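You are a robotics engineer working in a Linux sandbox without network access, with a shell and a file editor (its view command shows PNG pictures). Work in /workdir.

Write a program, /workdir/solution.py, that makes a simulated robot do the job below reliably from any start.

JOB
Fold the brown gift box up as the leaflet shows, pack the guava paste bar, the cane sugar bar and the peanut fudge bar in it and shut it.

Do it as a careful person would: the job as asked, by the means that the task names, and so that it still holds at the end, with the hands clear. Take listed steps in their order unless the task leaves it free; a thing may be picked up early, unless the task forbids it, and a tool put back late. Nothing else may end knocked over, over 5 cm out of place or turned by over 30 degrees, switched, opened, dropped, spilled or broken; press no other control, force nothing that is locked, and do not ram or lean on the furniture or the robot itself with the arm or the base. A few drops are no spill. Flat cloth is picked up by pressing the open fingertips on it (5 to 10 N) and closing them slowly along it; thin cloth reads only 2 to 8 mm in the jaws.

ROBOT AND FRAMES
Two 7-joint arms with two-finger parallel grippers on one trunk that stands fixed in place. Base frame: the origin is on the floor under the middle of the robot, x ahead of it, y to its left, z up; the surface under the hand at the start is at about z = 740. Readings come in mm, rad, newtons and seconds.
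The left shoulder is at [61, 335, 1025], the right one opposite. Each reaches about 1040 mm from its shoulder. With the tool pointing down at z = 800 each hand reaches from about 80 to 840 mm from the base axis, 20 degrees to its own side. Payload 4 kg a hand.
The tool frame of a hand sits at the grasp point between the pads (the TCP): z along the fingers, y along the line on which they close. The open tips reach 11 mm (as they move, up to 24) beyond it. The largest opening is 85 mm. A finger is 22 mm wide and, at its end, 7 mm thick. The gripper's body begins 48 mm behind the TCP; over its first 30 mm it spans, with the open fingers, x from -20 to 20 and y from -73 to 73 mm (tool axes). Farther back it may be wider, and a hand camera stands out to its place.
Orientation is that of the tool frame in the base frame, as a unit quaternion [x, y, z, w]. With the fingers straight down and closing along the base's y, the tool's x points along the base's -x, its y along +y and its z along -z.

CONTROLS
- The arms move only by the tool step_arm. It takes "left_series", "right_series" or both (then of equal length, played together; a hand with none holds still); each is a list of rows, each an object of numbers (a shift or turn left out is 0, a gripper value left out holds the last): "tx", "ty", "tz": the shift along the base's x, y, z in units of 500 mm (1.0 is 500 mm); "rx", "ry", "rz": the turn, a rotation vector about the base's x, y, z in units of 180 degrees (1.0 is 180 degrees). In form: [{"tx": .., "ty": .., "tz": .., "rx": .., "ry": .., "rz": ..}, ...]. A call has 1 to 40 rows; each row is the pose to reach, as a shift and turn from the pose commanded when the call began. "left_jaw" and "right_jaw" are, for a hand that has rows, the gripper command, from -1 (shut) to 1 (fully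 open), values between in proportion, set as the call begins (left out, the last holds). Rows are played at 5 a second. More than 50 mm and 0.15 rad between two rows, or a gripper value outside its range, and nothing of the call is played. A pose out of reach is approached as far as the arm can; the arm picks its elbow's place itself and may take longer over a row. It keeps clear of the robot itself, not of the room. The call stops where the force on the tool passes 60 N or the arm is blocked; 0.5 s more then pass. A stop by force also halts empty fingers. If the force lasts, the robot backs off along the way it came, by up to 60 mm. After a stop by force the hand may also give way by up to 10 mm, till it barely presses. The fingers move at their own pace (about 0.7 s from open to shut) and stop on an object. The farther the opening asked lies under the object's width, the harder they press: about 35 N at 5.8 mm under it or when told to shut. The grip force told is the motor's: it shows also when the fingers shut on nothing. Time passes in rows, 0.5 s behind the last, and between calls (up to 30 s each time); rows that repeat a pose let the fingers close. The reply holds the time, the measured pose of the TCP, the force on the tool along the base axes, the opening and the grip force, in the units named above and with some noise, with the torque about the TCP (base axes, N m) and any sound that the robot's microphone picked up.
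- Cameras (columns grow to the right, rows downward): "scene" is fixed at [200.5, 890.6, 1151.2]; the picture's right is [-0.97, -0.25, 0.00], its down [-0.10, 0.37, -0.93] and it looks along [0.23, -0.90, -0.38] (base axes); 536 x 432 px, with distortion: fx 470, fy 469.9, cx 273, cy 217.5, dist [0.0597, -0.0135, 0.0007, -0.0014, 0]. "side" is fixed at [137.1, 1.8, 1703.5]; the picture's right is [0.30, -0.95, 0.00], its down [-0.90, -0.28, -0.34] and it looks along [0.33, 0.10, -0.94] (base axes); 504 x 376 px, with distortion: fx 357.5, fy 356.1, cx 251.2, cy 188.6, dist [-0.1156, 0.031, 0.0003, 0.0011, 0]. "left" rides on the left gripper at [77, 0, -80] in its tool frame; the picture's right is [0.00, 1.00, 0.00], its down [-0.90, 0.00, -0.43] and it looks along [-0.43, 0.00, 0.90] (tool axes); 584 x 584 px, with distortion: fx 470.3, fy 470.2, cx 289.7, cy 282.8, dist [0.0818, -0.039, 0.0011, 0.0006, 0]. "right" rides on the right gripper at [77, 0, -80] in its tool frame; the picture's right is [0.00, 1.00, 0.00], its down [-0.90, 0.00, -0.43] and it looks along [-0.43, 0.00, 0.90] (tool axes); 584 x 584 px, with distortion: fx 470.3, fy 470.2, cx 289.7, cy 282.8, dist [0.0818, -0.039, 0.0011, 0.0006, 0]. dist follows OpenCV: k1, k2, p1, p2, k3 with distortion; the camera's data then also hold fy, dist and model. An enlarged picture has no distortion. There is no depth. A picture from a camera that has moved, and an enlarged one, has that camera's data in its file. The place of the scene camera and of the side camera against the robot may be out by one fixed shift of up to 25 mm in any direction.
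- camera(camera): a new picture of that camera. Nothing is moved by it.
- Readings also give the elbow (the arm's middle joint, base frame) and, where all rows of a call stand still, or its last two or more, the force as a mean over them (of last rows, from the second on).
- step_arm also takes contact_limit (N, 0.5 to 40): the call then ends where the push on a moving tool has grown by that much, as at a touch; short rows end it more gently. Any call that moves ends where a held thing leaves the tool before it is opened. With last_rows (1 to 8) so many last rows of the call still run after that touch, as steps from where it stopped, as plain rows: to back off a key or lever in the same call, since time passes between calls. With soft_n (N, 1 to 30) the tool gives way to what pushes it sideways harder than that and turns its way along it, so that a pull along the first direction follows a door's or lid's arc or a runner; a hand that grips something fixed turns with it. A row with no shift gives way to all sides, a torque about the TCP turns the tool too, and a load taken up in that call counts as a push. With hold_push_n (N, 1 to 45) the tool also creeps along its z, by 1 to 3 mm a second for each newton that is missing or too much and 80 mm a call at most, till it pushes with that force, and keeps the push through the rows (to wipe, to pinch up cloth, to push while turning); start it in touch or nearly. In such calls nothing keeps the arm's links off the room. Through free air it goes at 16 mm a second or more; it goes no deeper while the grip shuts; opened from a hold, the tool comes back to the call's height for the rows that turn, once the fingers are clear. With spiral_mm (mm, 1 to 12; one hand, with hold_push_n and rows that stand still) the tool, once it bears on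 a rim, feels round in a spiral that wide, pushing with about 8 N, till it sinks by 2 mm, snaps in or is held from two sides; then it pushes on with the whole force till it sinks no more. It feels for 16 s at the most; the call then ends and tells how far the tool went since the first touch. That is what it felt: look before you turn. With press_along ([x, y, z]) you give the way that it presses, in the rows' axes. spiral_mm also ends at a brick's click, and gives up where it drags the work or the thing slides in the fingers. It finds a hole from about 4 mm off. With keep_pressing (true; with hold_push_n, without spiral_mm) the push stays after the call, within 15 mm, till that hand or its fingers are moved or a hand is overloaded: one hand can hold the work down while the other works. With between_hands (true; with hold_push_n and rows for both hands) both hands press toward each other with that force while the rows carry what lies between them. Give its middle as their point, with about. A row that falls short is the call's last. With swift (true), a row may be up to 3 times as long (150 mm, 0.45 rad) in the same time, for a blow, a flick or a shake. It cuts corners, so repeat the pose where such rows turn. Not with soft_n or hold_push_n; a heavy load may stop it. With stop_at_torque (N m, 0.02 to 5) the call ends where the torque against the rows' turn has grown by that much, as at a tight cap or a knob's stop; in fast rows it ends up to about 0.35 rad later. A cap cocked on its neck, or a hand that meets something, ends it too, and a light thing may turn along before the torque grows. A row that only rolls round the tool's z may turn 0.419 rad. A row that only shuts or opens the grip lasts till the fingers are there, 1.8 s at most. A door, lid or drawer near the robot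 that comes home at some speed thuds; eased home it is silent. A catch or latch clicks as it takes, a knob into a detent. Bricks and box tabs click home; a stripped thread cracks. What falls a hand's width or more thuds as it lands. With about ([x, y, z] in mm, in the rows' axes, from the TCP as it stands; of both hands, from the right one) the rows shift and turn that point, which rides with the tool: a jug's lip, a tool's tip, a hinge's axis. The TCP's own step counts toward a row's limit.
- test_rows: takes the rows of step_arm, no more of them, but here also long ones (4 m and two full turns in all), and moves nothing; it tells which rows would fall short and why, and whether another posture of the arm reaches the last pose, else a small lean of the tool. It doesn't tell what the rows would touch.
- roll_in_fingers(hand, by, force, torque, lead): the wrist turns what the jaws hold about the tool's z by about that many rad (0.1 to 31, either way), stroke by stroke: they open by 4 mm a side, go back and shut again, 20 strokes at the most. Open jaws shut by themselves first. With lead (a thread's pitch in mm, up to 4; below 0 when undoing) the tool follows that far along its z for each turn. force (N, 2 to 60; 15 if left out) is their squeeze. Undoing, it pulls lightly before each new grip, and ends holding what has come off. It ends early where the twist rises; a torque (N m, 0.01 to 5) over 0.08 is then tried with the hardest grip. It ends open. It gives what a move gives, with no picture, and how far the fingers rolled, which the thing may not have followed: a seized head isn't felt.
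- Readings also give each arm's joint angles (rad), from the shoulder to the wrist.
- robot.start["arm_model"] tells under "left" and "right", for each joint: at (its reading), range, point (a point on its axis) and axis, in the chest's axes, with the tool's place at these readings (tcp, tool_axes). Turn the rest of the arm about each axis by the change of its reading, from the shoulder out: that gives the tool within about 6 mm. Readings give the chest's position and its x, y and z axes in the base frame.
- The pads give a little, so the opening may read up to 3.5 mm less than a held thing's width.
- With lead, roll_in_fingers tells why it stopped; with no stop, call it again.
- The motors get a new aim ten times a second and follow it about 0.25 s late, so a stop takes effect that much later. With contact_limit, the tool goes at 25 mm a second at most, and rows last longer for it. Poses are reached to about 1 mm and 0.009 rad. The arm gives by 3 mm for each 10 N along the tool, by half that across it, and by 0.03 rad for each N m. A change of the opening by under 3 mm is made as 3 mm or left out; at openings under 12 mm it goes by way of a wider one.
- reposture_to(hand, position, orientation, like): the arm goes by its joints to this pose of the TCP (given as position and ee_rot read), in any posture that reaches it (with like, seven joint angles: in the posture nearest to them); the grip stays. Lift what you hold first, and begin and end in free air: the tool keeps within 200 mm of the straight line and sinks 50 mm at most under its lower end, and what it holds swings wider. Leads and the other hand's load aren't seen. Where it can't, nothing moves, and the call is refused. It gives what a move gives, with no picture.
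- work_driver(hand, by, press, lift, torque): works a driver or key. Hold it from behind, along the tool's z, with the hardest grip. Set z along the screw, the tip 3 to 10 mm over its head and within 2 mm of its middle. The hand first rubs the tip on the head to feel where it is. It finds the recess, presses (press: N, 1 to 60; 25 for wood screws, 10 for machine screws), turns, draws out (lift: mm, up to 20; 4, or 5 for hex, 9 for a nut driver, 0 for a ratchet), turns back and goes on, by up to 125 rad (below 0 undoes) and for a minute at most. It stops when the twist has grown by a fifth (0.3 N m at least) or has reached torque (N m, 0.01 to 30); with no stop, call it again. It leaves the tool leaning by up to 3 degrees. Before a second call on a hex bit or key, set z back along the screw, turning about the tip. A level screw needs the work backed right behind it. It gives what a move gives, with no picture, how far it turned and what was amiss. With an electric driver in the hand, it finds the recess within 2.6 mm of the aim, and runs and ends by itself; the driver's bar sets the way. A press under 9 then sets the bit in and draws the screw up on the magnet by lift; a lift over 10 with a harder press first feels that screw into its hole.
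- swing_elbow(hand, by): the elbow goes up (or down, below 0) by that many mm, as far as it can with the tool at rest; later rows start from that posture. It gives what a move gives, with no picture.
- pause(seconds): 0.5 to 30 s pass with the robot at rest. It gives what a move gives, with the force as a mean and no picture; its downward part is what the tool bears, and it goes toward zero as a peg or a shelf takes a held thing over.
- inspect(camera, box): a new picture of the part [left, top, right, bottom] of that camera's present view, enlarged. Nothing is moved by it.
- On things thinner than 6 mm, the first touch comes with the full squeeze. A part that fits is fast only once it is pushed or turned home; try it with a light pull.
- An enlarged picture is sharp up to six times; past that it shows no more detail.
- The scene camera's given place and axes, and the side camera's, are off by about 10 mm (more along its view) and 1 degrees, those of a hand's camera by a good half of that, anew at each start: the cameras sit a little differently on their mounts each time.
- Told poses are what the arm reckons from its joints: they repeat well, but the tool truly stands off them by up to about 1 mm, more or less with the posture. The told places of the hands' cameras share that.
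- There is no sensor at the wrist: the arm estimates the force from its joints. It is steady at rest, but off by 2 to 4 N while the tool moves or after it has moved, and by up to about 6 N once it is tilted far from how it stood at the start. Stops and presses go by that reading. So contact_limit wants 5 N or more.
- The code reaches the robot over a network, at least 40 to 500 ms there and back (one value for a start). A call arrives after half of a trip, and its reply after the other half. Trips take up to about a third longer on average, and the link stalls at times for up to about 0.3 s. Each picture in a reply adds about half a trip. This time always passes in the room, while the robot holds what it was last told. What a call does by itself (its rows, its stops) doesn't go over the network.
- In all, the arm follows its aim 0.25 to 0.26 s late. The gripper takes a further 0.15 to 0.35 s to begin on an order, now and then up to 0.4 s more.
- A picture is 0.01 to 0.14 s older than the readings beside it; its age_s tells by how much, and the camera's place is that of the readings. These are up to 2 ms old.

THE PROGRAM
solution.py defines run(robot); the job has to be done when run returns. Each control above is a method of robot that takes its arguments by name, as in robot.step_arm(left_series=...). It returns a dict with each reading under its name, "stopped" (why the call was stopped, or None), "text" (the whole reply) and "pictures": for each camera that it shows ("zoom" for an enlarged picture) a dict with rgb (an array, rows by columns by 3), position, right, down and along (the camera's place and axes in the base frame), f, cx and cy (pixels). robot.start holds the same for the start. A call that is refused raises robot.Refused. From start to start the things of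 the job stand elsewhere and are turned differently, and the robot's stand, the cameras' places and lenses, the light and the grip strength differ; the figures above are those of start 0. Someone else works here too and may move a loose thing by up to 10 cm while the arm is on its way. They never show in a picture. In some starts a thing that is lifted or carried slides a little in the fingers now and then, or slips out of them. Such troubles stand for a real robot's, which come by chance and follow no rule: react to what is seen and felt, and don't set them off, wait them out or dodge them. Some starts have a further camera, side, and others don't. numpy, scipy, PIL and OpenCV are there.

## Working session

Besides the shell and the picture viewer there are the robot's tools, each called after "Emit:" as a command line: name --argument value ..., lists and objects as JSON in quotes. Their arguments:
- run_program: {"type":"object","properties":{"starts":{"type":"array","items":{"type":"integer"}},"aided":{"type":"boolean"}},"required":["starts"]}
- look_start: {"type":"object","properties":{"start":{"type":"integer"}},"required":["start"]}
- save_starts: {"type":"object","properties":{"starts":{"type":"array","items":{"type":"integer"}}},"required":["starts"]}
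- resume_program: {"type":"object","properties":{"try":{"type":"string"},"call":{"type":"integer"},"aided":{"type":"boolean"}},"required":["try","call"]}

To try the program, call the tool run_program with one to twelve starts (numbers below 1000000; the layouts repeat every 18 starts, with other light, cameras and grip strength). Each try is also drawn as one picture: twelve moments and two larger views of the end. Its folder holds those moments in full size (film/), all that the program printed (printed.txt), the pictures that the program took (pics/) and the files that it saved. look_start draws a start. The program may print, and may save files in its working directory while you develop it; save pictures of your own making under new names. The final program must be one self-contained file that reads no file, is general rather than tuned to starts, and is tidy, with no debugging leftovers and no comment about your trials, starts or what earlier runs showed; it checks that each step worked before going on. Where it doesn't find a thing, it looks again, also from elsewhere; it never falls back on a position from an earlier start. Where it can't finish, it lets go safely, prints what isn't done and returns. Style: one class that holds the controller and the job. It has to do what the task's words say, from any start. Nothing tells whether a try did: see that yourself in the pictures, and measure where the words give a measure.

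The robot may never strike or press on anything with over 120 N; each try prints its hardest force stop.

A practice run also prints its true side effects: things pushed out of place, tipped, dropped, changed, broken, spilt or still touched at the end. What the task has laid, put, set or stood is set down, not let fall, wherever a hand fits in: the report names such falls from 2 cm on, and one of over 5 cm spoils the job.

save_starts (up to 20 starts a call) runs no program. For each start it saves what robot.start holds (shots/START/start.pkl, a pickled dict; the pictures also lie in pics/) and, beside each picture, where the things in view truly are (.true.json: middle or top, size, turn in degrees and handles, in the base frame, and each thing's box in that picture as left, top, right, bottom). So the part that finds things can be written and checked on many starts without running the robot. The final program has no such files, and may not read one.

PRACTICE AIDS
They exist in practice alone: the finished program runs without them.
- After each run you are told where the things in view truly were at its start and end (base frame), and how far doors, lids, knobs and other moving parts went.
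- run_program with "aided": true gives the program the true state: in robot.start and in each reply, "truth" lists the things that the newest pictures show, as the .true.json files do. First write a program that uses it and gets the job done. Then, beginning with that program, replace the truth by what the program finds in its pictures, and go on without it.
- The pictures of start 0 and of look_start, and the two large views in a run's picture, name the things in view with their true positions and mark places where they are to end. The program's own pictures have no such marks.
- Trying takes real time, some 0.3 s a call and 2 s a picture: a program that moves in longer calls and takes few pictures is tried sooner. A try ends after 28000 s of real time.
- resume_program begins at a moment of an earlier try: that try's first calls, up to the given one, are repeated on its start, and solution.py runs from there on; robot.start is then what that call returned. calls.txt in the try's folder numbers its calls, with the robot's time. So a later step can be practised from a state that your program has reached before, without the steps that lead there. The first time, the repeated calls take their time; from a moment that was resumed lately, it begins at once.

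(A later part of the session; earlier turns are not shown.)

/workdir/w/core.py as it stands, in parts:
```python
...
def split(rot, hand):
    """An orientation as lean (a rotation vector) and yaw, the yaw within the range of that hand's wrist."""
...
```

```bash
cd /workdir; sed -n 420,800p w/core.py
```

```text
        return sum(np.vdot(view["card"], silhouette(view["card"].shape, self.drawn(view, faces, place))) for view in views)

    def search(self, views, around, reach, sweep):
        """The place of the box, within `reach` mm and `sweep` degrees, at which it covers most card."""
        faces = card_faces(self.bends)[::2]
        points = scatter(faces, 400)

        def best_shift(start, reach, step):
            line = np.arange(-reach, reach + 1, step)
            shifts = np.stack(np.meshgrid(line, line, [0]), axis=-1).reshape(-1, 1, 3)
            scores = sum(sample(view["card"], self.pixels(view, placed(points, start) + shifts)).sum(axis=1) for view in views)
            return start + shifts[scores.argmax(), 0]

        rough = [best_shift(around + (0, 0, swing), reach, 20) for swing in range(-sweep, sweep + 1, 10)]
        finer = [best_shift(start + (0, 0, swing), 20, 5) for start in rough for swing in (-3, 0, 3)]
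        return max(finer, key=lambda place: self.cover(views, faces, place))

    def calibrate(self, views):
        """Find how each camera sits on its hand, together with the flat blank's place."""
        faces = card_faces({})

        def draw(values):
            mounts = dict(zip(HANDS, values[3:].reshape(2, 6)))
            return [[project(view, placed(face, values), mounts[view["hand"]]) for face in faces] for view in views]

        values, doubt, share = fit_outline([view["card"] for view in views], draw, np.r_[self.box, np.zeros(12)],
                                           [30, 30, 5] + [8, 8, 10, 1, 1, 1] * 2, (30, 30, 24, 24, 16, 16))
        self.mark("calib %s %.2f" % (values.round(1).tolist(), share))
        require(share > 0.75, "the flat box was not found")
        self.box, self.mount = values[:3], dict(zip(HANDS, values[3:].reshape(2, 6)))

    def chart(self, views):
        """For each spot of the table, how far it is from the rim and from anything that stands in the way."""
        votes = sum(sample(view["table"], self.pixels(view, CHART)) for view in views)
        bare = cv2.morphologyEx(np.uint8(votes > 0.5), cv2.MORPH_OPEN, np.ones((7, 7)))
        top = silhouette(bare.shape, [cv2.convexHull(cv2.findNonZero(bare))[:, 0]])
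        blank = cv2.dilate(silhouette(bare.shape, [on_chart(placed(face, self.box)) for face in card_faces({})]), np.ones((5, 5)))
        standing = cv2.morphologyEx(np.uint8(top * (votes < 0.5) * (1 - blank)), cv2.MORPH_OPEN, np.ones((15, 15)))
        self.rim, self.room = (CELL * cv2.distanceTransform(np.uint8(free), cv2.DIST_L2, 5).clip(0, 100) for free in (top, 1 - standing))

    def find_bar(self, name, views):
        """Note the bar's place and width (x, y, heading, width), and tell whether it was seen."""
        evidences = [wrapper(view, name) for view in views]
        votes = sum(sample(np.maximum(evidence, 0), self.pixels(view, CHART + 14 * UP)) for view, evidence in zip(views, evidences))
        spot = CHART.reshape(-1, 3)[np.argmax(cv2.GaussianBlur(votes * (self.rim > 10), (0, 0), 5))]
        inside = scatter(bar_faces()[:1], 200)
        start = max((vec(*spot[:2], heading, BAR_SIZE[1]) for heading in range(0, 180, 10)),
                    key=lambda place: sample(votes, on_chart(placed(inside, place))).sum())
        place, doubt, share = fit_outline(evidences, lambda place: [self.drawn(view, bar_faces(place[3]), place) for view in views],
                                          start, (15, 15, 15, 3))
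        self.mark("bar %s %s %.2f" % (name, place.round(1).tolist(), share))
        if share > 0.4 and doubt[:3].max() < 2:
            self.bars[name] = place
            return True
        return False

    def bar(self, name):
        """Where a bar lies on the table; if that isn't known, the hands look for it."""
        found = name in self.bars or any(self.find_bar(name, self.look_around(hand)) for hand in HANDS)
        require(found, "the %s is not to be seen" % name)
        return self.bars[name]

    def measure(self, views, changed):
        """Find where the box stands and how its creases are bent; those named may be far from what is expected."""
        names, bends = list(self.bends), dict(self.bends)

        def draw(values):
            faces = card_faces(dict(zip(names, values[3:])))
            return [self.drawn(view, faces, values) for view in views]

        for name in changed:
            bends[name] = max(range(0, 121, 6), key=lambda angle: self.cover(views, card_faces({**bends, name: angle})[::2], self.box)
                              - 5 * abs(angle - self.bends[name]))
        values, doubt, share = fit_outline([view["card"] for view in views], draw, np.r_[self.box, list(bends.values())],
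                                           [10, 10, 4] + [8 if name in changed else 2 for name in names])
        self.mark("fit %.2f" % share)
        if share > 0.65:
            self.box, self.bends = values[:3], dict(zip(names, values[3:]))
        return share > 0.65

    def observe(self, expected=()):
        """Look at the box from both sides, and from elsewhere if that isn't enough."""
        self.bends.update(expected)
        corners = np.vstack(card_faces(self.bends))
        for yaw, height in ((270, 330), (180, 400)):
            for hand in HANDS:
                self.stand_by(hand)
            views = []
            for hand in HANDS:
                views.append(self.look_at(hand, self.point((corners.min(axis=0) + corners.max(axis=0)) / 2), yaw, height))
                self.stand_by(hand)
            if self.measure(views, expected):
                return views
            self.box = self.search(views, self.box, 160, 90)
            if self.measure(views, expected) or self.measure(views, self.bends):
                return views
        raise Trouble("the box is not to be made out")

    def look_in(self):
        """Note how far along the box each bar in it lies."""
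        views, self.packed = self.observe(), {}
        inside = np.stack(np.meshgrid(np.arange(-82, 83, 2), np.arange(-52, 53, 2), [19]), axis=-1).reshape(-1, 3)
        for name in BARS:
            seen = np.min([sample(wrapper(view, name), self.pixels(view, placed(inside, self.box))) for view in views], axis=0) > 0.3
            if seen.mean() > 0.05:
                self.packed[name] = inside[seen, 0].mean()
        self.mark("packed %s" % {name[:4]: round(x) for name, x in self.packed.items()})

    def confirm_box(self, hand):
        """Make sure by the other hand's camera that the box was not moved while this hand was on its way."""
        views, faces = [self.snap(OTHER[hand])], card_faces(self.bends)[::2]
        here, best = (self.cover(views, faces, place) for place in (self.box, self.search(views, self.box, 120, 20)))
        self.mark("confirm %.0f %.0f" % (here, best))
        require(here > 0.88 * best - 300, "the box has been moved")

    def survey(self):
        self.stand_by("right")
        views = self.look_around("left") + self.look_around("right")
        self.box = self.search(views, vec(520, 0, -180), 320, 180)
        for hand in HANDS:
            views += [self.look_at(hand, self.point(BLANK_MIDDLE), yaw, height) for yaw, height in ((270, 220), (160, 300), (45, 260))]
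            self.stand_by(hand)
        self.calibrate(views)
        self.chart(views)
        for name in BARS:
            require(self.find_bar(name, views), "the %s is not to be seen" % name)
        self.plan()

    def plan(self):
        """Choose where the box is to stand for each part of the work."""
        edge = CHART[0, np.argmax(self.rim[len(CHART) // 2] > 0), 0]
        outline = np.vstack(card_faces({}))
        self.flat_place = max((vec(edge + 203, y, -180) for y in range(-140, 141, 10)),
                              key=lambda place: 10 * min(sample(self.room, on_chart(placed(outline, place))).min(), 30) - abs(place[1] - 60))
        cost = apart(CHART, placed(BLANK_MIDDLE, self.flat_place)) + 10 * np.maximum(BLANK_RADIUS + 25 - self.room, 0)
        self.turning_spot = CHART.reshape(-1, 3)[np.argmin(cost + 1e4 * (self.rim < 150))]
        self.folding_place = vec(max(430, edge + 130), 0, -90)
        self.shutting_place = vec(max(430, edge + 140), -150, 0)

    # ---------------------------------------------------------------- the box's frame

    def axes(self):
        return turn(UP, self.box[2])

    def point(self, local):
        return vec(*self.box[:2], TABLE_Z) + self.axes() @ np.asarray(local, float)

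    def local(self, hand, tip):
        place, rot = self.pose(hand)
        return self.axes().T @ (place + rot @ tip - self.point((0, 0, 0)))

    def tool(self, local, tip, camera, lean=0, toward=None):
        """The pose with `tip` at a point of the box's frame, the camera on the side `camera`,
        leaning by `lean` degrees toward a direction (the camera's, unless given)."""
        camera = unit(flat(camera))
        toward = camera if toward is None else unit(flat(toward))
        upright = np.column_stack([camera, np.cross(-UP, camera), -UP])
        rot = self.axes() @ turn(np.cross(UP, toward), lean) @ upright
        return self.point(local) - rot @ tip, rot

    # ---------------------------------------------------------------- holding and dragging

    def hold(self, hand, spot, camera, over, force=20, lean=0, height=0):
        """Press the open fingertips on the card and keep them there."""
        self.travel(hand, self.tool((*spot, height + 12 + 11 * sin(lean)), fingertips(85), camera, lean), over, jaw=85)
        self.confirm_box(hand)
        require(self.touch_down(hand, 22), "the card was not felt under the fingers")
        self.shift(hand, 0, rest=4, hold_push_n=force, keep_pressing=True, press_along=[0, 0, -1])

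    def let_go(self, hand):
        self.shift(hand, UP * 30)
        self.settle(hand)

    def drag(self, stations):
        """Slide the box through the given places (x, y, heading), pressing across a short crease."""
        def stretch(choice):
            spots = [placed(vec(*choice[1], 0), place) for place in (self.box, *stations)]
            return max(apart(spots, shoulder(choice[0]))) + 1e4 * (sample(self.rim, on_chart(vec(*spots))).min() < 45)

        hand, spot = min(((hand, (x, 56)) for hand in HANDS for x in (-89.7, 89.7)), key=stretch)
        first = self.box[2]
        facing = -1 if 50 <= SIDE[hand] * (first + stations[-1][2]) / 2 % 360 < 230 else 1
        self.hold(hand, (spot[0] - 11 * facing, spot[1]), (facing, 0), 130, force=10, lean=5)
        tip = fingertips(85) + vec(11, 0, 0)
        height = self.local(hand, tip)[2]
        way = []
        for self.box in stations:
            place, rot = self.tool((*spot, height), tip, (facing, 0), 5)
            way.append((place, turn(UP, TWIST_SLIP * (self.box[2] - first)) @ rot))
        self.move(hand, *way, step=16, swing=0.09, rest=1, hold_push_n=10, press_along=[0, 0, -1])
        self.let_go(hand)

    def lay_out(self, within):
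        """Bring the blank to where its front wall faces the left hand and its lid the right one."""
        for _ in range(7):
            self.clear_table()
            swing = self.flat_place[2] - self.box[2]
            if apart(self.box, self.flat_place) < within and abs(swing) < within / 3:
                return
            headings = self.box[2] + np.linspace(0, np.clip(swing, -95, 95), 11) if abs(swing) > 15 else []
            stations = [vec(*(self.turning_spot - turn(UP, heading) @ BLANK_MIDDLE)[:2], heading) for heading in headings]
            self.drag(stations + [self.flat_place] * (abs(swing) <= 95).item())
            self.observe()
        raise Trouble("the box does not follow the fingers")

    def at_front_wall(self, hand, height=32):
        return self.tool((-50 * SIDE[hand], -56, height), fingertips(0), (-SIDE[hand], 0))

    def carry(self, hand, *goals):
        """Slide the box through the given places (x, y, heading) by its pinched front wall."""
        way = []
        for goal in goals:
            for self.box in np.linspace(self.box, goal, int(abs(goal[2] - self.box[2]) / 9) + 2)[1:]:
                way.append(self.at_front_wall(hand))
        self.move(hand, *way, step=20, rest=2)

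    def pinch(self, hand, pose):
        """Bring the open fingers astride a panel and shut them on it."""
        require(not self.move(hand, pose, step=5, contact_limit=10), "the fingers met the box too early")
        self.grip(hand, 0)
        self.mark("pinched %.1f" % self.opening(hand), hand)
        require(self.opening(hand) > 0.7, "the card is not between the fingers")

    def take_box(self, hand, goal):
        """Pinch the front wall and bring the box to a place, turning it where it is well away from the back of the table."""
        self.travel(hand, self.at_front_wall(hand, 90), 300, jaw=36)
        self.confirm_box(hand)
        self.pinch(hand, self.at_front_wall(hand))
        self.carry(hand, vec(goal[0], *self.box[1:]), goal)

    def release_box(self, hand):
        self.grip(hand, 36)
        self.move(hand, self.at_front_wall(hand, 100))

    def bring_box(self, goal):
        if apart(self.box, goal) > 20 or abs(self.box[2] - goal[2]) > 5:
            hand = nearer(self.box + goal)
            self.take_box(hand, goal)
            self.release_box(hand)
            self.look_in()

    # ---------------------------------------------------------------- raising flaps

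    def behind(self, hinge, out, angle, radius, lean):
        """The pose whose fingertip edge lies on an arc round a crease."""
        spot = flat(hinge) + radius * (flat(out) * cos(angle) + UP * sin(angle))
        return self.tool(spot, CORNER, out, lean)

    def scoop(self, hand, hinge, out, length, top, over):
        """Push on the edge of a flat flap and lead it up till its crease keeps it off the table."""
        place, rot = self.behind(hinge, out, 0, length + 10, -3)
        self.travel(hand, (place + UP * 8, rot), over, jaw=0)
        require(self.touch_down(hand, 16), "the table was not felt")
        level = UP * (self.local(hand, CORNER)[2] - 0.4)

        def arc(angle, radius):
            place, rot = self.behind(hinge, out, angle, radius, min(40, 2.8 * angle - 3, 110 - angle))
            return place + level, rot

        rise = [arc(a, length - 4 - 9 * cos(a) ** 2) for a in (0, 0, 2, 4, 6, 9, 12, 16, *range(20, top + 1, 5))]
        self.move(hand, arc(0, length + 6), *rise, step=6)
        self.mark("scooped", hand)
        self.wait(2)
        loaded = self.force(hand)
        self.move(hand, arc(top - 5, length + 12), arc(50, length + 20), arc(25, length + 24), step=25, rest=1)
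        self.mark("backed %.1f" % np.linalg.norm(loaded - self.force(hand)), hand)
        self.settle(hand)

    def overbend(self, hand, hinge, out, start):
        """Press a wall far past upright, so that it stands upright once it has sprung back."""
        way = [self.behind(hinge, out, a, 50, np.clip(115 - a, 0, 42)) for a in [*range(start, 145, 10), 149]]
        self.move(hand, *way, step=12)
        self.wait(20)
        self.mark("overbent", hand)
        self.move(hand, *way[-2:3:-2], self.behind(hinge, out, 40, 75, 40))
        self.mark("released", hand)

    def raise_front_wall(self):
        self.lay_out(12)
        self.hold("right", (0, 170), BACK, 80)
        if self.bends["front wall"] < 30:
            self.scoop("left", (25, -56), FRONT, 63.3, 75, 80)
        else:
            self.travel("left", self.behind((25, -56), FRONT, 14, 95, 40), 80, jaw=0)
        self.move("left", self.behind((25, -56), FRONT, 14, 75, 40))
        self.overbend("left", (25, -56), FRONT, 20)
        self.let_go("right")
        self.observe({"front wall": 86})
        require(self.bends["front wall"] > 78, "the front wall does not stay up")

    def lift_tuck(self):
        self.lay_out(24)
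        self.hold("left", (0, -8), FRONT, 130, force=25, lean=20)
        self.scoop("right", (0, 230), BACK, 58.5, 90, 80)
        self.let_go("left")
        self.observe({"tuck": 45})
        require(self.bends["tuck"] > 25, "the tuck flap does not stay up")

    def lift_lid(self):
        """Pinch the tuck flap and swing it over, keeping the lid taut, so that only the back wall's lower crease bends."""
        def arc(angle, lean, radius=174, depth=32):
            crease = vec(0, 56 + radius * cos(angle), 1 + radius * sin(angle))
            return self.tool(crease, fingertips(0) + vec(0, 0, depth), (-1, 0), lean, BACK)

        if self.bends["back wall"] > 35:
            return
        self.hold("left", (0, -8), FRONT, 130, force=25, lean=20)
        self.travel("right", arc(0, 46, depth=95), 130, jaw=34)
        self.pinch("right", arc(0, 46))
        self.move("right", *[arc(108 * part, 46 - 36 * part ** 2, 174 + min(3, 12 * part)) for part in np.linspace(0, 1, 13)[1:]], step=14)
        self.wait(4)
        self.mark("swung", "right")
        self.move("right", arc(97, 14, 177), arc(86, 18, 177), arc(74, 24, 176), arc(63, 30, 176), step=20)
        self.grip("right", 34)
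        self.move("right", arc(63, 30, depth=85), step=25)
        self.settle("right")
        self.mark("freed", "right")
        self.let_go("left")
        self.observe({"back wall": 51, "lid": 0, "tuck": 0})
        require(self.bends["back wall"] > 35, "the lid does not stay up")

    def raise_back_wall(self):
        self.hold("left", (175, 0), (1, 0), 260, lean=13)
        self.travel("right", self.tool((-25, 290, 200), CORNER, BACK, 20), 260, jaw=0)
        self.move("right", self.tool((-25, 230, 19), CORNER, BACK, 42))
        self.move("right", self.tool((-25, 115, 19), CORNER, BACK, 42), step=15)
        self.mark("behind", "right")
        self.overbend("right", (-25, 56), BACK, 25)
        self.let_go("left")
        self.observe({"back wall": 86, "lid": 0})
        require(self.bends["back wall"] > 76, "the back wall does not stay up")

    def fold_ears(self, hand):
        side, ears = -SIDE[hand], (hand + " back ear", hand + " front ear")

        def finger(x, y, z=22, lean=40, swing=0.0):
            toward = vec(side * sin(lean), -swing, 0)
            return self.tool((x * side, y, z), fingertips(0), (side, 0), np.degrees(np.arcsin(np.linalg.norm(toward))), toward)

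        def on_ear(wall, angle):
            x = 88.5 + 36 * cos(angle) + 11
            y = 56 - 33 * sin(angle) + 12 * np.clip(3 * cos(angle), -1, 1)
            late = np.clip((angle - 60) / 70, 0, 1)
            if wall > 0:
                # The gripper's linkage has to pass in front of the lid's wing, and then keep behind the front ear.
                linkage, z = np.interp(angle, (115, 160), (-9, 9)), np.interp(angle, (50, 85, 120, 160), (17, 28, 28, 17))
                return finger(x, y, z, 40 - 12 * late, (y - linkage) / 88 * np.clip((angle - 55) / 30, 0, 1))
            return finger(x, -y, 17 + 15 * late, 40 - 30 * late)

        if self.bends["back wall"] < 60:
            self.straighten_back_wall()
        self.take_box(OTHER[hand], self.folding_place)
        for ear, wall, top in zip(ears, (1, -1), (175, 154)):
            if self.bends[ear] > 87:
                continue
            if self.pose(hand)[0][2] > TABLE_Z + 200:
                self.travel(hand, finger(165, 92 * wall), 130, jaw=0)
            self.move(hand, finger(165, 92 * wall), on_ear(wall, -22), step=25)
            self.move(hand, *[on_ear(wall, a) for a in np.linspace(-10, top, 18)], step=12)
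            self.wait(14)
            self.mark("ear", hand)
            resistance = np.linalg.norm(self.force(hand))
            self.move(hand, *[on_ear(wall, a) for a in (140, 120, 100, 80)], finger(165, 20 * wall), step=20)
            self.mark("released", hand)
            self.bends["back wall"] = 69
            require(resistance < 15, "the hand was held up")
            self.bends[ear] = 90
        self.release_box(OTHER[hand])
        self.observe({"back wall": 69, **dict.fromkeys(ears, 90)})
        require(min(self.bends[ear] for ear in ears) > 87, "an ear does not stay folded")

    def crease_side(self, hand):
        """Roll the box over the edge of its base, so that the table bends the side flap up."""
        side = -SIDE[hand]
        self.take_box(hand, self.folding_place)
        place, rot = self.at_front_wall(hand)
        pivot = self.point((91 * side, 0, 0))
        way = [(pivot + UP * min(3, angle) + roll @ (place - pivot), roll @ rot)
               for angle in range(0, 61, 6) for roll in [turn(self.axes()[:, 1], angle * side)]]
        self.move(hand, *way, swing=0.11)
        self.wait(4)
```

```bash
cd /workdir; sed -n 800,1179p w/core.py
```

```text
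        self.wait(4)
        self.mark("rolled", hand)
        self.move(hand, *way[::-1], swing=0.11, rest=2)
        self.mark("level", hand)
        self.release_box(hand)
        self.observe({"back wall": 69, hand + " outer wall": 29})
        require(self.bends[hand + " outer wall"] > 15, "the side flap does not stay up")

    def straighten_back_wall(self):
        """The back wall has opened a little by now: turn it to the right hand and push it upright."""
        def finger(x, y, z):
            return self.tool((x, y, z), CORNER, BACK, 42)

        self.take_box("left", self.folding_place - (0, 0, 45))
        self.travel("right", finger(240, 118, 50), 300, jaw=0)
        self.move("right", finger(25, 118, 50))
        self.mark("behind", "right")
        self.move("right", finger(25, 52, 50), step=10, rest=3)
        self.mark("wall", "right")
        self.move("right", finger(25, 100, 50), finger(200, 130, 130))
        self.mark("wall", "right")
        self.stand_by("right")
        self.carry("left", self.folding_place)
        self.release_box("left")
        self.observe({"back wall": 86})

    @staticmethod
    def curled(side, outer, inner, along=48):
        """A point on the outside of the inner wall, for given bends of the outer wall and of the two creases above it."""
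        x, z = 91.0, 1.0
        for length, angle in ((63.7, outer), (5, outer + inner / 2), (along, outer + inner), (1, outer + inner - 90)):
            x, z = x + length * cos(angle), z + length * sin(angle)
        return vec(side * x, 0, z)

    def roll_side(self, hand):
        """Lift the side flap with one finger and comb it over the ears and down into the box."""
        side = -SIDE[hand]

        def comb(spot, lean, opening, offset):
            return self.tool(spot + vec(0, -17, 0), fingertips(opening) + vec(0, side * offset, 0), FRONT, lean, (side, 0))

        def leading(spot, opening):
            return comb(spot, 50, opening, opening / 2 + 9)

        self.move(hand, comb(vec(280 * side, 0, 130), 20, 0, 0), leading(vec(250 * side, 0, 22), 0), jaw=0)
        self.move(hand, leading(vec(208 * side, 0, 22), 0), *[leading(self.curled(side, outer, 8), 0) for outer in (18, 28, 38, 48)], step=12)
        self.mark("comb", hand)
        self.move(hand, *[leading(self.curled(side, outer, 8), 62) for outer in (58, 68, 78)], step=12, jaw=62)
        self.move(hand, *[leading(self.curled(side, *bends), 62) for bends in ((86, 15), (90, 30), (90, 45))], step=10)
        self.mark("comb", hand)
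        for z, lean, opening, rest in ((42, 42, 62, 1), (38, 31, 58, 1), (34, 20, 52, 1), (32, 6, 40, 35), (20, 0, 32, 1)):
            self.move(hand, comb(vec(92.5 * side, 0, z), lean, opening, -opening / 2), jaw=opening, step=10, swing=0.08, rest=rest)
            self.mark("squeeze", hand)

    def lock_side(self, hand):
        """Squeeze the doubled wall flat and press on its top till its tabs click into the base."""
        side = -SIDE[hand]

        def astride(z, opening):
            return self.tool((92.5 * side, 30, z), fingertips(opening) - vec(0, side * opening / 2, 0), FRONT, 28)

        self.move(hand, astride(22, 24), jaw=24, step=10)
        self.move(hand, astride(16, 16), jaw=16, step=10, rest=1)
        self.move(hand, astride(18, 3), jaw=3, rest=8)
        self.mark("squeeze %.1f %.1f" % (self.opening(hand), self.state[hand + "_gripper_force"]), hand)
        if self.opening(hand) > 7:
            self.grip(hand, 0)
            self.mark("harder %.1f %.1f" % (self.opening(hand), self.state[hand + "_gripper_force"]), hand)
        self.grip(hand, 26)
        self.move(hand, astride(90, 26))
        self.mark("free", hand)
        if not self.clicked:
            self.move(hand, self.tool((88.5 * side, -8, 78), fingertips(0), FRONT), jaw=0, rest=6)
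            self.touch_down(hand, 16)
            self.mark("touch", hand)
            for force in (10, 16, 24):
                if not self.clicked:
                    self.shift(hand, 0, rest=10, hold_push_n=force)
                    self.mark("press %d" % force, hand)
            self.let_go(hand)

    def fold_side(self, hand):
        panels = [hand + panel for panel in (" outer wall", " wall top", " inner wall")]
        if self.bends["back wall"] < 84:
            self.straighten_back_wall()
        self.take_box(OTHER[hand], self.folding_place)
        if self.bends[panels[0]] < 75:
            self.clicked = False
            self.roll_side(hand)
        else:
            self.travel(hand, self.tool((75 * -SIDE[hand], 0, 30), fingertips(45), FRONT), 130, jaw=45)
        self.lock_side(hand)
        self.release_box(OTHER[hand])
        self.observe(dict.fromkeys(panels, 90))
        require(self.clicked and self.bends[panels[0]] > 82, "the side wall has not locked")

    # ---------------------------------------------------------------- packing

    def over_bar(self, hand, bar, height):
        rot = pointing_down(SIDE[hand] * ((SIDE[hand] * bar[2] - 50) % 180 + 50))
        return vec(*bar[:2], TABLE_Z + height) - rot @ BAR_GRIP, rot

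    def grip_force(self, hand):
        readings = [self.call("pause", seconds=0.5)[hand + "_gripper_force"] for _ in range(8)]
        return np.mean(sorted(readings)[1:-1])

    def bar_print(self, hand):
        """The print on the held bar as that hand's camera sees it, as a vector of length 1."""
        view, (place, rot) = self.snap(hand), self.pose(hand)
        detail = cv2.GaussianBlur(view["green"], (0, 0), 3) - cv2.GaussianBlur(view["green"], (0, 0), 12)
        spots = BAR_GRIP + scatter(bar_faces()[:1], 2000) * (0.8, 0.8, -0.8)
        return unit(sample(detail, self.pixels(view, place + spots @ rot.T)))

    def check_load(self, hand):
        """Make sure that the bar lies in the fingers as it did when it was lifted."""
        likeness = self.bar_print(hand) @ self.lifted_print
        self.mark("load %.2f" % likeness, hand)
        if likeness < 0.6 and self.grip_force(hand) < 0.35:
            self.laden = None
        require(likeness >= 0.6, "the bar has slipped")

    def pick_up(self, name):
        """Take a bar with a grip too light to dent it, and tell which hand has it."""
        expected = self.bars.pop(name)
        hand = nearer(expected)
        self.travel(hand, self.over_bar(hand, expected, 40), 130, jaw=85)
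        require(self.find_bar(name, [self.snap(hand)]), "the %s is gone" % name)
        bar = self.bars[name]
        require(apart(bar, expected) < 15 and abs(sin(bar[2] - expected[2])) < 0.2, "the %s has been moved" % name)
        del self.bars[name]
        self.move(hand, self.over_bar(hand, bar, 40), self.over_bar(hand, bar, 28), jaw=60)
        opening = min(BAR_SIZE[1], bar[3] + 1.5) - BARS[name][2]
        for _ in range(3):
            require(not self.move(hand, self.over_bar(hand, bar, 3), contact_limit=6, step=5), "the fingers came down on something")
            self.shift(hand, 0, jaw=opening, rest=10)
            self.move(hand, self.over_bar(hand, bar, 8), step=2, rest=4)
            force = self.grip_force(hand)
            self.mark("grip c%.1f o%.1f %.1f" % (opening, self.opening(hand), force), hand)
            if force > LEAST_GRIP:
                self.laden, self.lifted_print = hand, self.bar_print(hand)
                self.move(hand, self.over_bar(hand, bar, 30), step=8)
                return hand
            opening -= 2 * (1.25 - force)
            self.move(hand, self.over_bar(hand, bar, 3))
            self.grip(hand, 60)
        raise Trouble("the %s is not in the fingers" % name)

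    def put_down(self, hand, pose):
        self.mark("carried %.1f" % self.state[hand + "_gripper_force"], hand)
        self.move(hand, pose, contact_limit=6, step=4)
        self.mark("down", hand)
        self.laden = None
        self.grip(hand, 46)

    def leeway(self, name, spots):
        """How far a bar at these spots is from being in the way of the work."""
        x, y, _ = self.flat_place
        middles = [self.point(BLANK_MIDDLE), self.turning_spot, vec(x, y, 0), vec(self.folding_place[0], 0, 0)]
        busy = [(spot, BLANK_RADIUS + 55) for a, b in zip(middles, middles[1:]) for spot in np.linspace(a, b, 5)]
        busy += [((x, y + along), 110) for along in (-370, -290, 270)] + [((self.folding_place[0], along), 130) for along in (-300, 300)]
        busy += [(bar, 110) for other, bar in self.bars.items() if other != name and spots.ndim > 1]
        return np.min([apart(spots, spot) - radius for spot, radius in busy], axis=0)

    def clear_table(self):
        """Move aside the bars that lie where the blank or the hands will go."""
        for name in BARS:
            bar = self.bar(name)
            if self.leeway(name, bar) > -10:
                continue
            hand = self.pick_up(name)
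            leeway = np.min([self.leeway(name, CHART), self.rim - 70, self.room - 130, 590 - apart(CHART, shoulder(hand))], axis=0)
            spot = CHART.reshape(-1, 3)[np.argmin(apart(CHART, bar) - 20 * np.minimum(leeway, 10))]
            rot = self.aim[hand][1]
            self.move(hand, (spot + UP * 30 - rot @ BAR_GRIP, rot), step=20)
            self.check_load(hand)
            self.put_down(hand, (spot + UP * 2.5 - rot @ BAR_GRIP, rot))
            self.bars[name] = vec(*spot[:2], *bar[2:])
            self.let_go(hand)
            self.stand_by(hand)

    def widest_gap(self):
        """The place along the box that is farthest from the bars in it, and how far."""
        places = np.arange(47, -48, -1)
        gaps = np.min([abs(places - x) for x in self.packed.values()] or [np.inf], axis=0)
        return places[np.argmax(gaps)], np.max(gaps)

    def part_bars(self):
        """Push the packed bars apart, just so far that the lid's wings still pass outside them."""
        def fingers(x, z, opening=0):
            return self.tool((x, 6, z), fingertips(opening), FRONT)

        hand, x = nearer(self.box), self.widest_gap()[0]
        self.travel(hand, fingers(x, 90), 280, jaw=0)
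        self.confirm_box(hand)
        require(not self.move(hand, fingers(x, 8), contact_limit=6, step=5), "the fingers came down on something")
        self.move(hand, fingers(0, 8), step=10)
        self.move(hand, fingers(0, 8, 33), jaw=33, rest=4)
        self.mark("parted", hand)
        self.stand_by(hand)
        self.look_in()

    def lay_in(self, hand):
        """Carry the bar low round the box, lift it over the side wall and lay it down, leaning away from the nearer wall."""
        def over(x, z, lean=0):
            return self.tool((x, 2, z), BAR_GRIP, FRONT, lean, (-np.sign(x) or 1, 0))

        start, rot = self.local(hand, BAR_GRIP), self.aim[hand][1]
        x, gap = self.widest_gap()
        side, lean = -SIDE[hand], abs(x) / 3
        polar = np.linspace((np.hypot(*start[:2]), np.degrees(np.arctan2(*start[:2]))), (ELBOW_ROOM, 90 * side), 5)[1:-1]
        way = [(self.point((r * sin(bearing), r * cos(bearing), 30)) - rot @ BAR_GRIP, rot) for r, bearing in polar]
        self.move(hand, *way, over(ELBOW_ROOM * side, 30), step=20, swing=0.11)
        self.confirm_box(hand)
        self.check_load(hand)
        self.move(hand, over(200 * side, 30), over(200 * side, 90), over(x / 2, 90), over(x, 56, lean), over(x, 46, lean), step=16)
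        self.put_down(hand, over(x, 4 if gap > 56 else 14.5, lean))
        self.move(hand, over(x, 60, lean), over(x / 2, 90), over(200 * side, 110), step=30)

    def pack(self, name):
        if name not in self.bars:
            self.look_in()
            if name in self.packed:
                return
        bar, stand = self.bar(name), self.folding_place.copy()
        if apart(bar, stand) < ELBOW_ROOM:
            stand[1] = bar[1] + np.copysign(ELBOW_ROOM + 20, self.box[1] - bar[1])
        self.bring_box(stand)
        if self.widest_gap()[1] < 56:
            self.part_bars()
        self.lay_in(self.pick_up(name))
        self.look_in()
        require(name in self.packed, "the %s is not in the box" % name)

    # ---------------------------------------------------------------- shutting

    def at_tuck(self, hand, bend=0, above=22, back=0):
        return self.tool((-20 * SIDE[hand], 59 + back, 175), fingertips(0) + vec(0, 0, above), (-SIDE[hand], 0), bend, FRONT)

    def pinch_tuck(self, hand):
        self.travel(hand, self.at_tuck(hand, above=80), 320, jaw=50)
        self.confirm_box(hand)
        self.pinch(hand, self.at_tuck(hand))

    def release_tuck(self, hand, bend=0):
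        self.grip(hand, 40)
        self.move(hand, self.at_tuck(hand, bend, 80), step=25)

    def fold_wing(self, hand):
        side = -SIDE[hand]

        def finger(x, y):
            return self.tool((x * side, y, 128), fingertips(0), FRONT, 50, (side, 0))

        def on_wing(angle):
            return finger(87 + 40 * cos(angle), 57 - 40 * sin(angle) + 12 * np.clip(3 * cos(angle), -1, 1))

        self.bring_box(self.folding_place)
        self.pinch_tuck(OTHER[hand])
        self.travel(hand, finger(190, 90), 250, jaw=0)
        self.move(hand, on_wing(-30), step=25)
        self.move(hand, *[on_wing(a) for a in np.linspace(-10, 162, 18)], step=12)
        self.wait(14)
        self.mark("wing", hand)
        self.move(hand, *[on_wing(a) for a in (140, 120, 100, 80)], finger(190, 10), step=20)
        self.mark("released", hand)
        self.stand_by(hand)
        self.release_tuck(OTHER[hand])
        self.observe({hand + " wing": 94})
        require(self.bends[hand + " wing"] > 85, "the wing does not stay folded")

    def steady_box(self):
        self.bring_box(self.shutting_place)
        self.hold("left", (-97, 0), (-1, 0), 260, force=12, lean=22, height=60)

    def bend_tuck(self):
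        if self.bends["tuck"] > 45:
            return
        self.steady_box()
        self.pinch_tuck("right")
        self.move("right", *[self.at_tuck("right", bend, back=bend / 10) for bend in range(10, 101, 10)], swing=0.1)
        self.wait(14)
        self.mark("tuck", "right")
        self.move("right", *[self.at_tuck("right", bend) for bend in (90, 80, 70)], swing=0.1)
        self.release_tuck("right", 70)
        self.move("right", self.at_tuck("right", 30, 90))
        self.mark("released", "right")
        self.let_go("left")
        self.observe({"tuck": 62})
        require(self.bends["tuck"] > 45, "the tuck flap does not stay bent")

    def lower_lid(self):
        """Comb the tuck flap under with the front finger; then the rear one leads the lid down till the flap is in the box."""
        def jaws(tip, lean, opening, finger):
            return self.tool((0, *tip), fingertips(opening) - vec(0, finger * opening / 2, 0), (1, 0), lean, FRONT)

        def on_tuck(angle):
            tip = 58 - 46 * sin(angle) + 7 * np.clip(1.5 * cos(angle - 25), 0, 1), 176 + 46 * cos(angle)
            return jaws(tip, -15 * min(1, angle / 80), 60, -1)

        def on_lid(angle, lean):
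            return jaws((57 - 75 * sin(angle) + cos(angle), 65 + 75 * cos(angle) + sin(angle)), lean, 38, 1)

        self.travel("right", jaws((40, 245), 0, 60, -1), 320, jaw=60)
        self.confirm_box("right")
        self.move("right", on_tuck(35))
        self.move("right", *[on_tuck(a) for a in range(50, 111, 10)], step=10, rest=2)
        self.mark("comb", "right")
        self.move("right", on_lid(0, -15), jaw=38, step=4, rest=2)
        self.mark("vee", "right")
        self.move("right", *[on_lid(a, max(a - 32, -15)) for a in range(8, 65, 8)], step=10)
        self.mark("lid", "right")
        self.move("right", on_lid(70, 18), on_lid(78, 5), on_lid(86, 0), step=10)
        self.mark("lid", "right")
        self.let_go("right")

    def shut_lid(self):
        require(not 20 < self.bends["lid"] < 70, "the lid hangs half open")
        self.steady_box()
        if self.bends["lid"] < 70:
            self.lower_lid()
        else:
            self.travel("right", self.tool((15, -40, 120), fingertips(0), (1, 0)), 200)
        self.move("right", self.tool((15, -40, 92), fingertips(0), (1, 0)), jaw=0, rest=2)
        self.touch_down("right", 34)
        self.shift("right", -UP * 2, rest=10)
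        self.mark("home", "right")
        self.let_go("right")
        self.let_go("left")
        self.observe({"lid": 90, "tuck": 88})
        require(self.bends["lid"] > 84, "the lid does not stay shut")

    # ---------------------------------------------------------------- the job

    def withdraw(self):
        """Let go of everything gently and take the hands away."""
        def loosen(hand):
            if self.laden == hand:
                self.laden = None
                self.touch_down(hand, self.pose(hand)[0][2] - TABLE_Z - BAR_GRIP[2] - 3)
            self.grip(hand, self.opening(hand) + 20)

        def draw_back(hand):
            self.shift(hand, -30 * self.pose(hand)[1][:, 2] + 30 * UP)

        self.settle(*HANDS)
        for action in (loosen, draw_back, self.stand_by):
            for hand in HANDS:
                with suppress(Trouble, self.robot.Refused):
                    action(hand)

    def steps(self):
        steps = [("find the things", self.survey, ()),
                 ("raise the front wall", self.raise_front_wall, ()),
                 ("lift the tuck flap", self.lift_tuck, ()),
                 ("lift the lid", self.lift_lid, ()),
                 ("raise the back wall", self.raise_back_wall, ())]
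        for task, step in (("fold the %s ears", self.fold_ears), ("raise the %s side", self.crease_side), ("lock the %s side", self.fold_side)):
            steps += [(task % hand, step, (hand,)) for hand in ("right", "left")]
        steps += [("pack the " + name, self.pack, (name,)) for name in BARS]
        steps += [("fold the %s wing" % hand, self.fold_wing, (hand,)) for hand in ("right", "left")]
        return steps + [("bend the tuck flap", self.bend_tuck, ()), ("shut the lid", self.shut_lid, ())]

    def attempt(self, step, arguments, again):
        try:
            if again and self.flat_place is not None:
                self.observe()
            step(*arguments)
            return True
        except (Trouble, self.robot.Refused) as trouble:
            print("Trouble:", trouble)
        self.withdraw()
        return False

    def work(self):
        steps = self.steps()
        for number, (task, step, arguments) in enumerate(steps):
            if not any(self.attempt(step, arguments, again) for again in range(TRIES)):
                print("Not done:", ", ".join(task for task, _, _ in steps[number:]))
                return
        print("The box is folded, packed and shut.")
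```

```bash
cd /workdir; cat w/t20.py; ls runs | tail -5; ls runs/067*/ ; ls runs/067*/pics | head -80; cat runs/067*/marks.txt | head -80
```

```text
from off import *; import core
def pattern(v,key):
    p=v[key][270:570,215:365]
    q=cv2.GaussianBlur(p,(0,0),3)-cv2.GaussianBlur(p,(0,0),12); return q.ravel()/np.linalg.norm(q)
tiles=[]
for d in sorted(sum([glob.glob('/workdir/runs/'+a+'*') for a in sys.argv[1:]],[])):
    log=[json.loads(l) for l in open(d+'/log.jsonl')]; cams=[e['n'] for e in log if e['name']=='camera']
    fs=[f for f in sorted(glob.glob(d+'/pics/*.png')) if not f.split('/')[-1].startswith('000')]; F=dict(zip(cams,fs)); last=None; out=[]; st={}
    for i,e in enumerate(log):
        if e['name']!='camera': st=e['r']; 
        h=e['k'].get('camera')
        if not h or h+'_opening' not in st: continue
        o=st[h+'_opening']; z=st[h+'_position'][2]-762
        if o>45: 
            if z<60: last=None
            continue
        if not(30<o and z<60 and o<45): continue
        v=read_picture(load(F[e['n']])); R=Rotation.from_quat(st[h+'_ee_rot']).as_matrix()
        T=[t for t in e['r'].get('truth') or [] if 'bar' in t['name']]; t=min(T,key=lambda t:apart(t['centre'],st[h+'_position']),default=None)
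        pos=R.T@(vec(*t['centre'])-st[h+'_position']) if t else np.zeros(3)
        cur=([pattern(v,k) for k in('green','warm')],pos,t and t['tilt'])
        if last: out.append('%s %.2f/%.2f dz%.0f t%s'%(t and t['name'][:2],*[a@b for a,b in zip(cur[0],last[0])],pos[2]-last[1][2],cur[2]))
        last=last or cur; tiles.append(cv2.resize(cv2.imread(F[e['n']]),(146,146)))
    print(d[-12:],' | '.join(out))
tiles=(tiles+[tiles[0]*0]*40)[:40]; cv2.imwrite('/tmp/m.png',np.vstack([np.hstack(tiles[i:i+10]) for i in range(0,40,10)]))
063_start936
064_start936
065_start941
066_start941
067_start936
calls.txt
film
film.png
log.jsonl
marks.txt
measures.pkl
pics
printed.txt
solution.py
state11.pkl
state12.pkl
state13.pkl
state14.pkl
state15.pkl
state16.pkl
state17.pkl
436_left.json
436_left.png
450_left.json
450_left.png
453_right.json
453_right.png
454_left.json
454_left.png
463_left.json
463_left.png
466_right.json
466_right.png
469_left.json
469_left.png
481_left.json
481_left.png
484_right.json
484_right.png
487_left.json
487_left.png
501_left.json
501_left.png
504_right.json
504_right.png
505_left.json
505_left.png
525_left.json
525_left.png
528_right.json
528_right.png
533_left.json
533_left.png
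537_right.json
537_right.png
541_left.json
541_left.png
543_left.json
543_left.png
545_left.json
545_left.png
547_left.json
547_left.png
550_left.json
550_left.png
560_left.json
560_left.png
563_right.json
563_right.png
567_left.json
567_left.png
580_left.json
580_left.png
583_right.json
583_right.png
584_left.json
584_left.png
604_left.json
604_left.png
608_right.json
608_right.png
613_left.json
613_left.png
616_right.json
616_right.png
620_left.json
620_left.png
622_left.json
622_left.png
624_left.json
624_left.png
626_left.json
626_left.png
629_left.json
629_left.png
639_left.json
639_left.png
643_right.json
643_right.png
646_left.json
646_left.png
== 11 pack guava paste bar call 387 t1122
[389] bar guava paste bar [347.5,396.3,131.1,39.1] 0.86 bw=89 fw=90 lbe=90 lfe=90 liw=91 low=90 lwt=88 riw=91 row=90 rwt=88 tuck=-2
     err +1.5 -1.7 +0.1
[401] grip c37.4 o37.7 0.9 [-404,-92,6] f[-1,0,-2] o38 box-1-0+0/+0 
[405] confirm 11099 10993 held[-2,0,17] t0 
[406] load 0.67 [-270,13,28] f[0,1,1] o38 box-1-0+0/+0 held[-2,0,16] t0 
[407] carried 1.2 [47,13,44] f[-2,2,-1] o38 box-1-0+0/+0 held[-2,-1,17] t16 rbe=90 rfe=90
[408] down [48,13,7] f[0,2,0] o38 box-1-1+0/+0 held[-2,0,17] t11 
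[419] fit 0.99 
     at [431.0,1.0,-90.0] err +0.1 +0.4 -0.2
[419] packed {'guav': 48} 
== 12 pack cane sugar bar call 419 t1199
[421] bar cane sugar bar [536.4,472.2,57.1,39.7] 0.85 
     err +0.4 -1.8 +0.1
[428] FAILED 
== 12 pack cane sugar bar call 428 t1225
[436] fit 0.98 
     at [431.0,1.0,-90.0] err +0.2 +0.3 -0.2
[438] bar cane sugar bar [538.0,473.7,57.0,39.6] 0.89 
     err +2.0 -0.3 +0.0
[450] grip c37.4 o40.1 3.9 [-483,111,5] f[0,1,0] o40 box-0-0+0/+0 
[454] confirm 10983 10932 held[1,0,20] t0 
[455] load 0.57 [-270,13,28] f[-1,2,0] o40 box-0-0+0/+0 held[1,0,19] t0 
[471] FAILED 
== 12 pack cane sugar bar call 471 t1316
[479] fit 0.99 
     at [431.0,1.0,-90.0] err +0.3 +0.2 -0.2
[487] fit 0.99 
     at [431.0,1.0,-90.0] err -0.1 +0.1 -0.2
[487] packed {'guav': 48} 
[497] bar cane sugar bar [434.5,269.5,-0.4,36.1] 0.92 
     err +1.5 -1.5 -0.4
[499] confirm 8599 8599 
[501] pinched 1.9 [39,-56,31] f[0,0,2] o2 box+0-0+0/+0 
[513] fit 0.99 
     at [431.0,-21.0,-90.0] err +0.8 +0.7 -0.1
[513] packed {'guav': 47} 
[515] bar cane sugar bar [435.5,270.9,0.0,39.4] 0.90 
     err +2.5 -0.1 +0.0
[527] grip c37.4 o40.1 5.2 [-291,-8,6] f[0,2,0] o40 box-1-1+0/+0 
[531] confirm 12402 12402 held[-3,1,17] t0 
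[532] load 0.47 [-269,12,28] f[0,-2,0] o40 box-1-1+0/+0 held[-3,1,17] t0 
[548] FAILED 
== 12 pack cane sugar bar call 548 t1483
[556] fit 0.99 
     at [431.0,-21.0,-90.0] err +0.6 +0.6 -0.2
[564] fit 0.99 
     at [431.0,-21.0,-90.0] err +0.7 +0.6 -0.1
[564] packed {'guav': 47} 
[574] bar cane sugar bar [436.1,248.0,0.1,37.1] 0.79 
     err +1.1 -1.0 +0.1
[576] confirm 7754 7754 
[578] pinched 1.9 [39,-56,32] f[0,0,2] o2 box-1-1+0/+0 
[590] fit 0.99 
     at [430.0,-42.0,-90.0] err +0.6 +0.3 -0.1
[590] packed {'guav': 47} 
[592] bar cane sugar bar [437.1,248.8,-0.1,39.4] 0.90 
     err +2.1 -0.2 -0.1
[604] grip c37.4 o40.1 5.1 [-291,-4,5] f[-2,1,-1] o40 box-1-0+0/+0 
[608] confirm 13827 13717 held[-3,0,16] t0 
[609] load 0.67 [-270,13,28] f[-1,1,0] o40 box-1-0+0/+0 held[-3,0,16] t0 
[610] carried 4.9 [-47,13,44] f[0,2,2] o40 box-1-0+0/+0 held[-3,0,16] t16 
[611] down [-48,14,7] f[-2,1,4] o40 box-1-0+0/+0 held[-3,0,16] t14 
[622] fit 0.99 
     at [431.0,-42.0,-90.0] err +0.8 +0.5 -0.1
[622] packed {'guav': 48,'cane': -46} 
== 13 pack peanut fudge bar call 622 t1653
[624] confirm 7152 7152 
[626] pinched 1.9 [39,-56,32] f[-1,-1,2] o2 box-1+0+0/+0 
[638] fit 0.99 
     at [431.0,-0.0,-90.0] err +1.2 +0.9 -0.2
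[638] packed {'guav': 47,'cane': -46} 
[640] confirm 8499 8499 lid=-1
[643] parted [-1,16,7] f[-1,-1,2] o33 box-1-1+0/+0 
[653] fit 0.98 
     at [431.0,0.0,-90.0] err +0.9 +1.0 -0.0
[653] packed {'guav': 50,'cane': -49} 
[655] bar peanut fudge bar [575.3,-275.3,140.4,38.9] 0.82 
     err +0.3 -0.3 +0.4
[667] grip c37.3 o38.9 3.3 [269,136,6] f[0,0,1] o39 box-1-1+0/+0 
```

```bash
cd /workdir; python3 - <<'E'
import cv2,numpy as np
d='runs/067_start936/pics/'
ims=[cv2.imread(d+n) for n in ('450_left.png','454_left.png','463_left.png','525_left.png')]
import glob
fs=sorted(glob.glob(d+'*.png')); print([f.split('/')[-1] for f in fs][:60])
E
cd w; python3 t20.py 067
```

```text
['436_left.png', '450_left.png', '453_right.png', '454_left.png', '463_left.png', '466_right.png', '469_left.png', '481_left.png', '484_right.png', '487_left.png', '501_left.png', '504_right.png', '505_left.png', '525_left.png', '528_right.png', '533_left.png', '537_right.png', '541_left.png', '543_left.png', '545_left.png', '547_left.png', '550_left.png', '560_left.png', '563_right.png', '567_left.png', '580_left.png', '583_right.png', '584_left.png', '604_left.png', '608_right.png', '613_left.png', '616_right.png', '620_left.png', '622_left.png', '624_left.png', '626_left.png', '629_left.png', '639_left.png', '643_right.png', '646_left.png', '659_left.png', '662_right.png', '663_left.png', '672_left.png', '675_right.png', '679_left.png', '689_left.png', '692_right.png', '695_left.png', '704_left.png', '707_right.png', '710_right.png', '724_right.png', '728_left.png', '729_right.png', '738_left.png', '741_right.png', '744_right.png', '762_left.png', '765_right.png']
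067_start936 gu 0.96/0.95 dz-1 t0 | ca 0.56/0.45 dz2 t0 | ca 0.96/0.86 dz1 t0 | ca 0.96/0.85 dz-1 t0 | pe 0.90/0.86 dz0 t0
```

```bash
cd /workdir; python3 - <<'E'
import cv2,numpy as np
d='runs/067_start936/pics/'
ims=[cv2.resize(cv2.imread(d+n),(380,380)) for n in ('501_left.png','505_left.png')]
cv2.imwrite('/tmp/m2.png',np.hstack(ims))
E
```

```text
(no output)
```

View /tmp/m2.png

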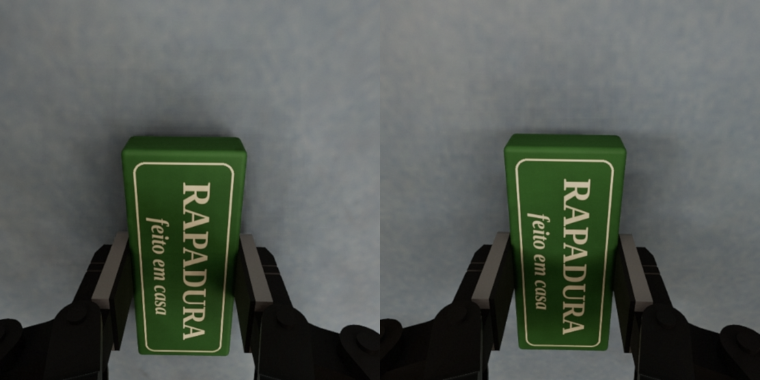

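```bash
cd /workdir/w; python3 - <<'E'
s=open('t20.py').read()
s=s.replace("""    p=v[key][270:570,215:365]
    q=cv2.GaussianBlur(p,(0,0),3)-cv2.GaussianBlur(p,(0,0),12); return q.ravel()/np.linalg.norm(q)""","""    return (cv2.GaussianBlur(v['green'],(0,0),3)-cv2.GaussianBlur(v['green'],(0,0),12))[270:570,215:365].astype(np.float32)
def like(a,b,m): return cv2.matchTemplate(a,b[m:-m,m:-m],cv2.TM_CCOEFF_NORMED).max()""")
s=s.replace("*[a@b for a,b in zip(cur[0],last[0])]","*[like(cur[0][0],last[0][0],m) for m in (1,6)]")
open('t21.py','w').write(s)
E
python3 t21.py 057 058 059 06
```

```text
057_start929 
058_start929 
059_start936 pe 0.99/0.99 dz-1 t0 | gu 0.39/0.41 dz5 t13 | gu -0.00/0.05 dz26 t0 | gu -0.00/0.05 dz26 t0 | gu 0.81/0.80 dz1 t4 | gu 0.77/0.76 dz1 t4
059_start941 gu 0.95/0.95 dz-0 t2 | gu 0.99/0.99 dz-1 t0 | ca 1.00/1.00 dz-1 t0 | pe 0.99/0.99 dz0 t0 | gu 0.74/0.74 dz0 t4 | ca 0.96/0.96 dz0 t0 | pe 0.93/0.94 dz-0 t0
060_start936 
061_start936 
062_start936 
063_start936 
064_start936 
065_start941 None 0.99/0.99 dz0 tNone | None 0.99/0.99 dz0 tNone | None 0.98/0.99 dz0 tNone | None 0.98/0.99 dz0 tNone | None 0.98/0.99 dz0 tNone
066_start941 gu 0.99/1.00 dz-0 t0 | gu 0.99/0.99 dz0 t0 | gu 0.99/0.99 dz0 t0 | gu 0.99/1.00 dz0 t0 | gu 0.99/0.99 dz1 t0
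067_start936 gu 0.96/0.96 dz-1 t0 | ca 0.62/0.94 dz2 t0 | ca 0.96/0.96 dz1 t0 | ca 0.96/0.96 dz-1 t0 | pe 0.90/0.90 dz0 t0
```

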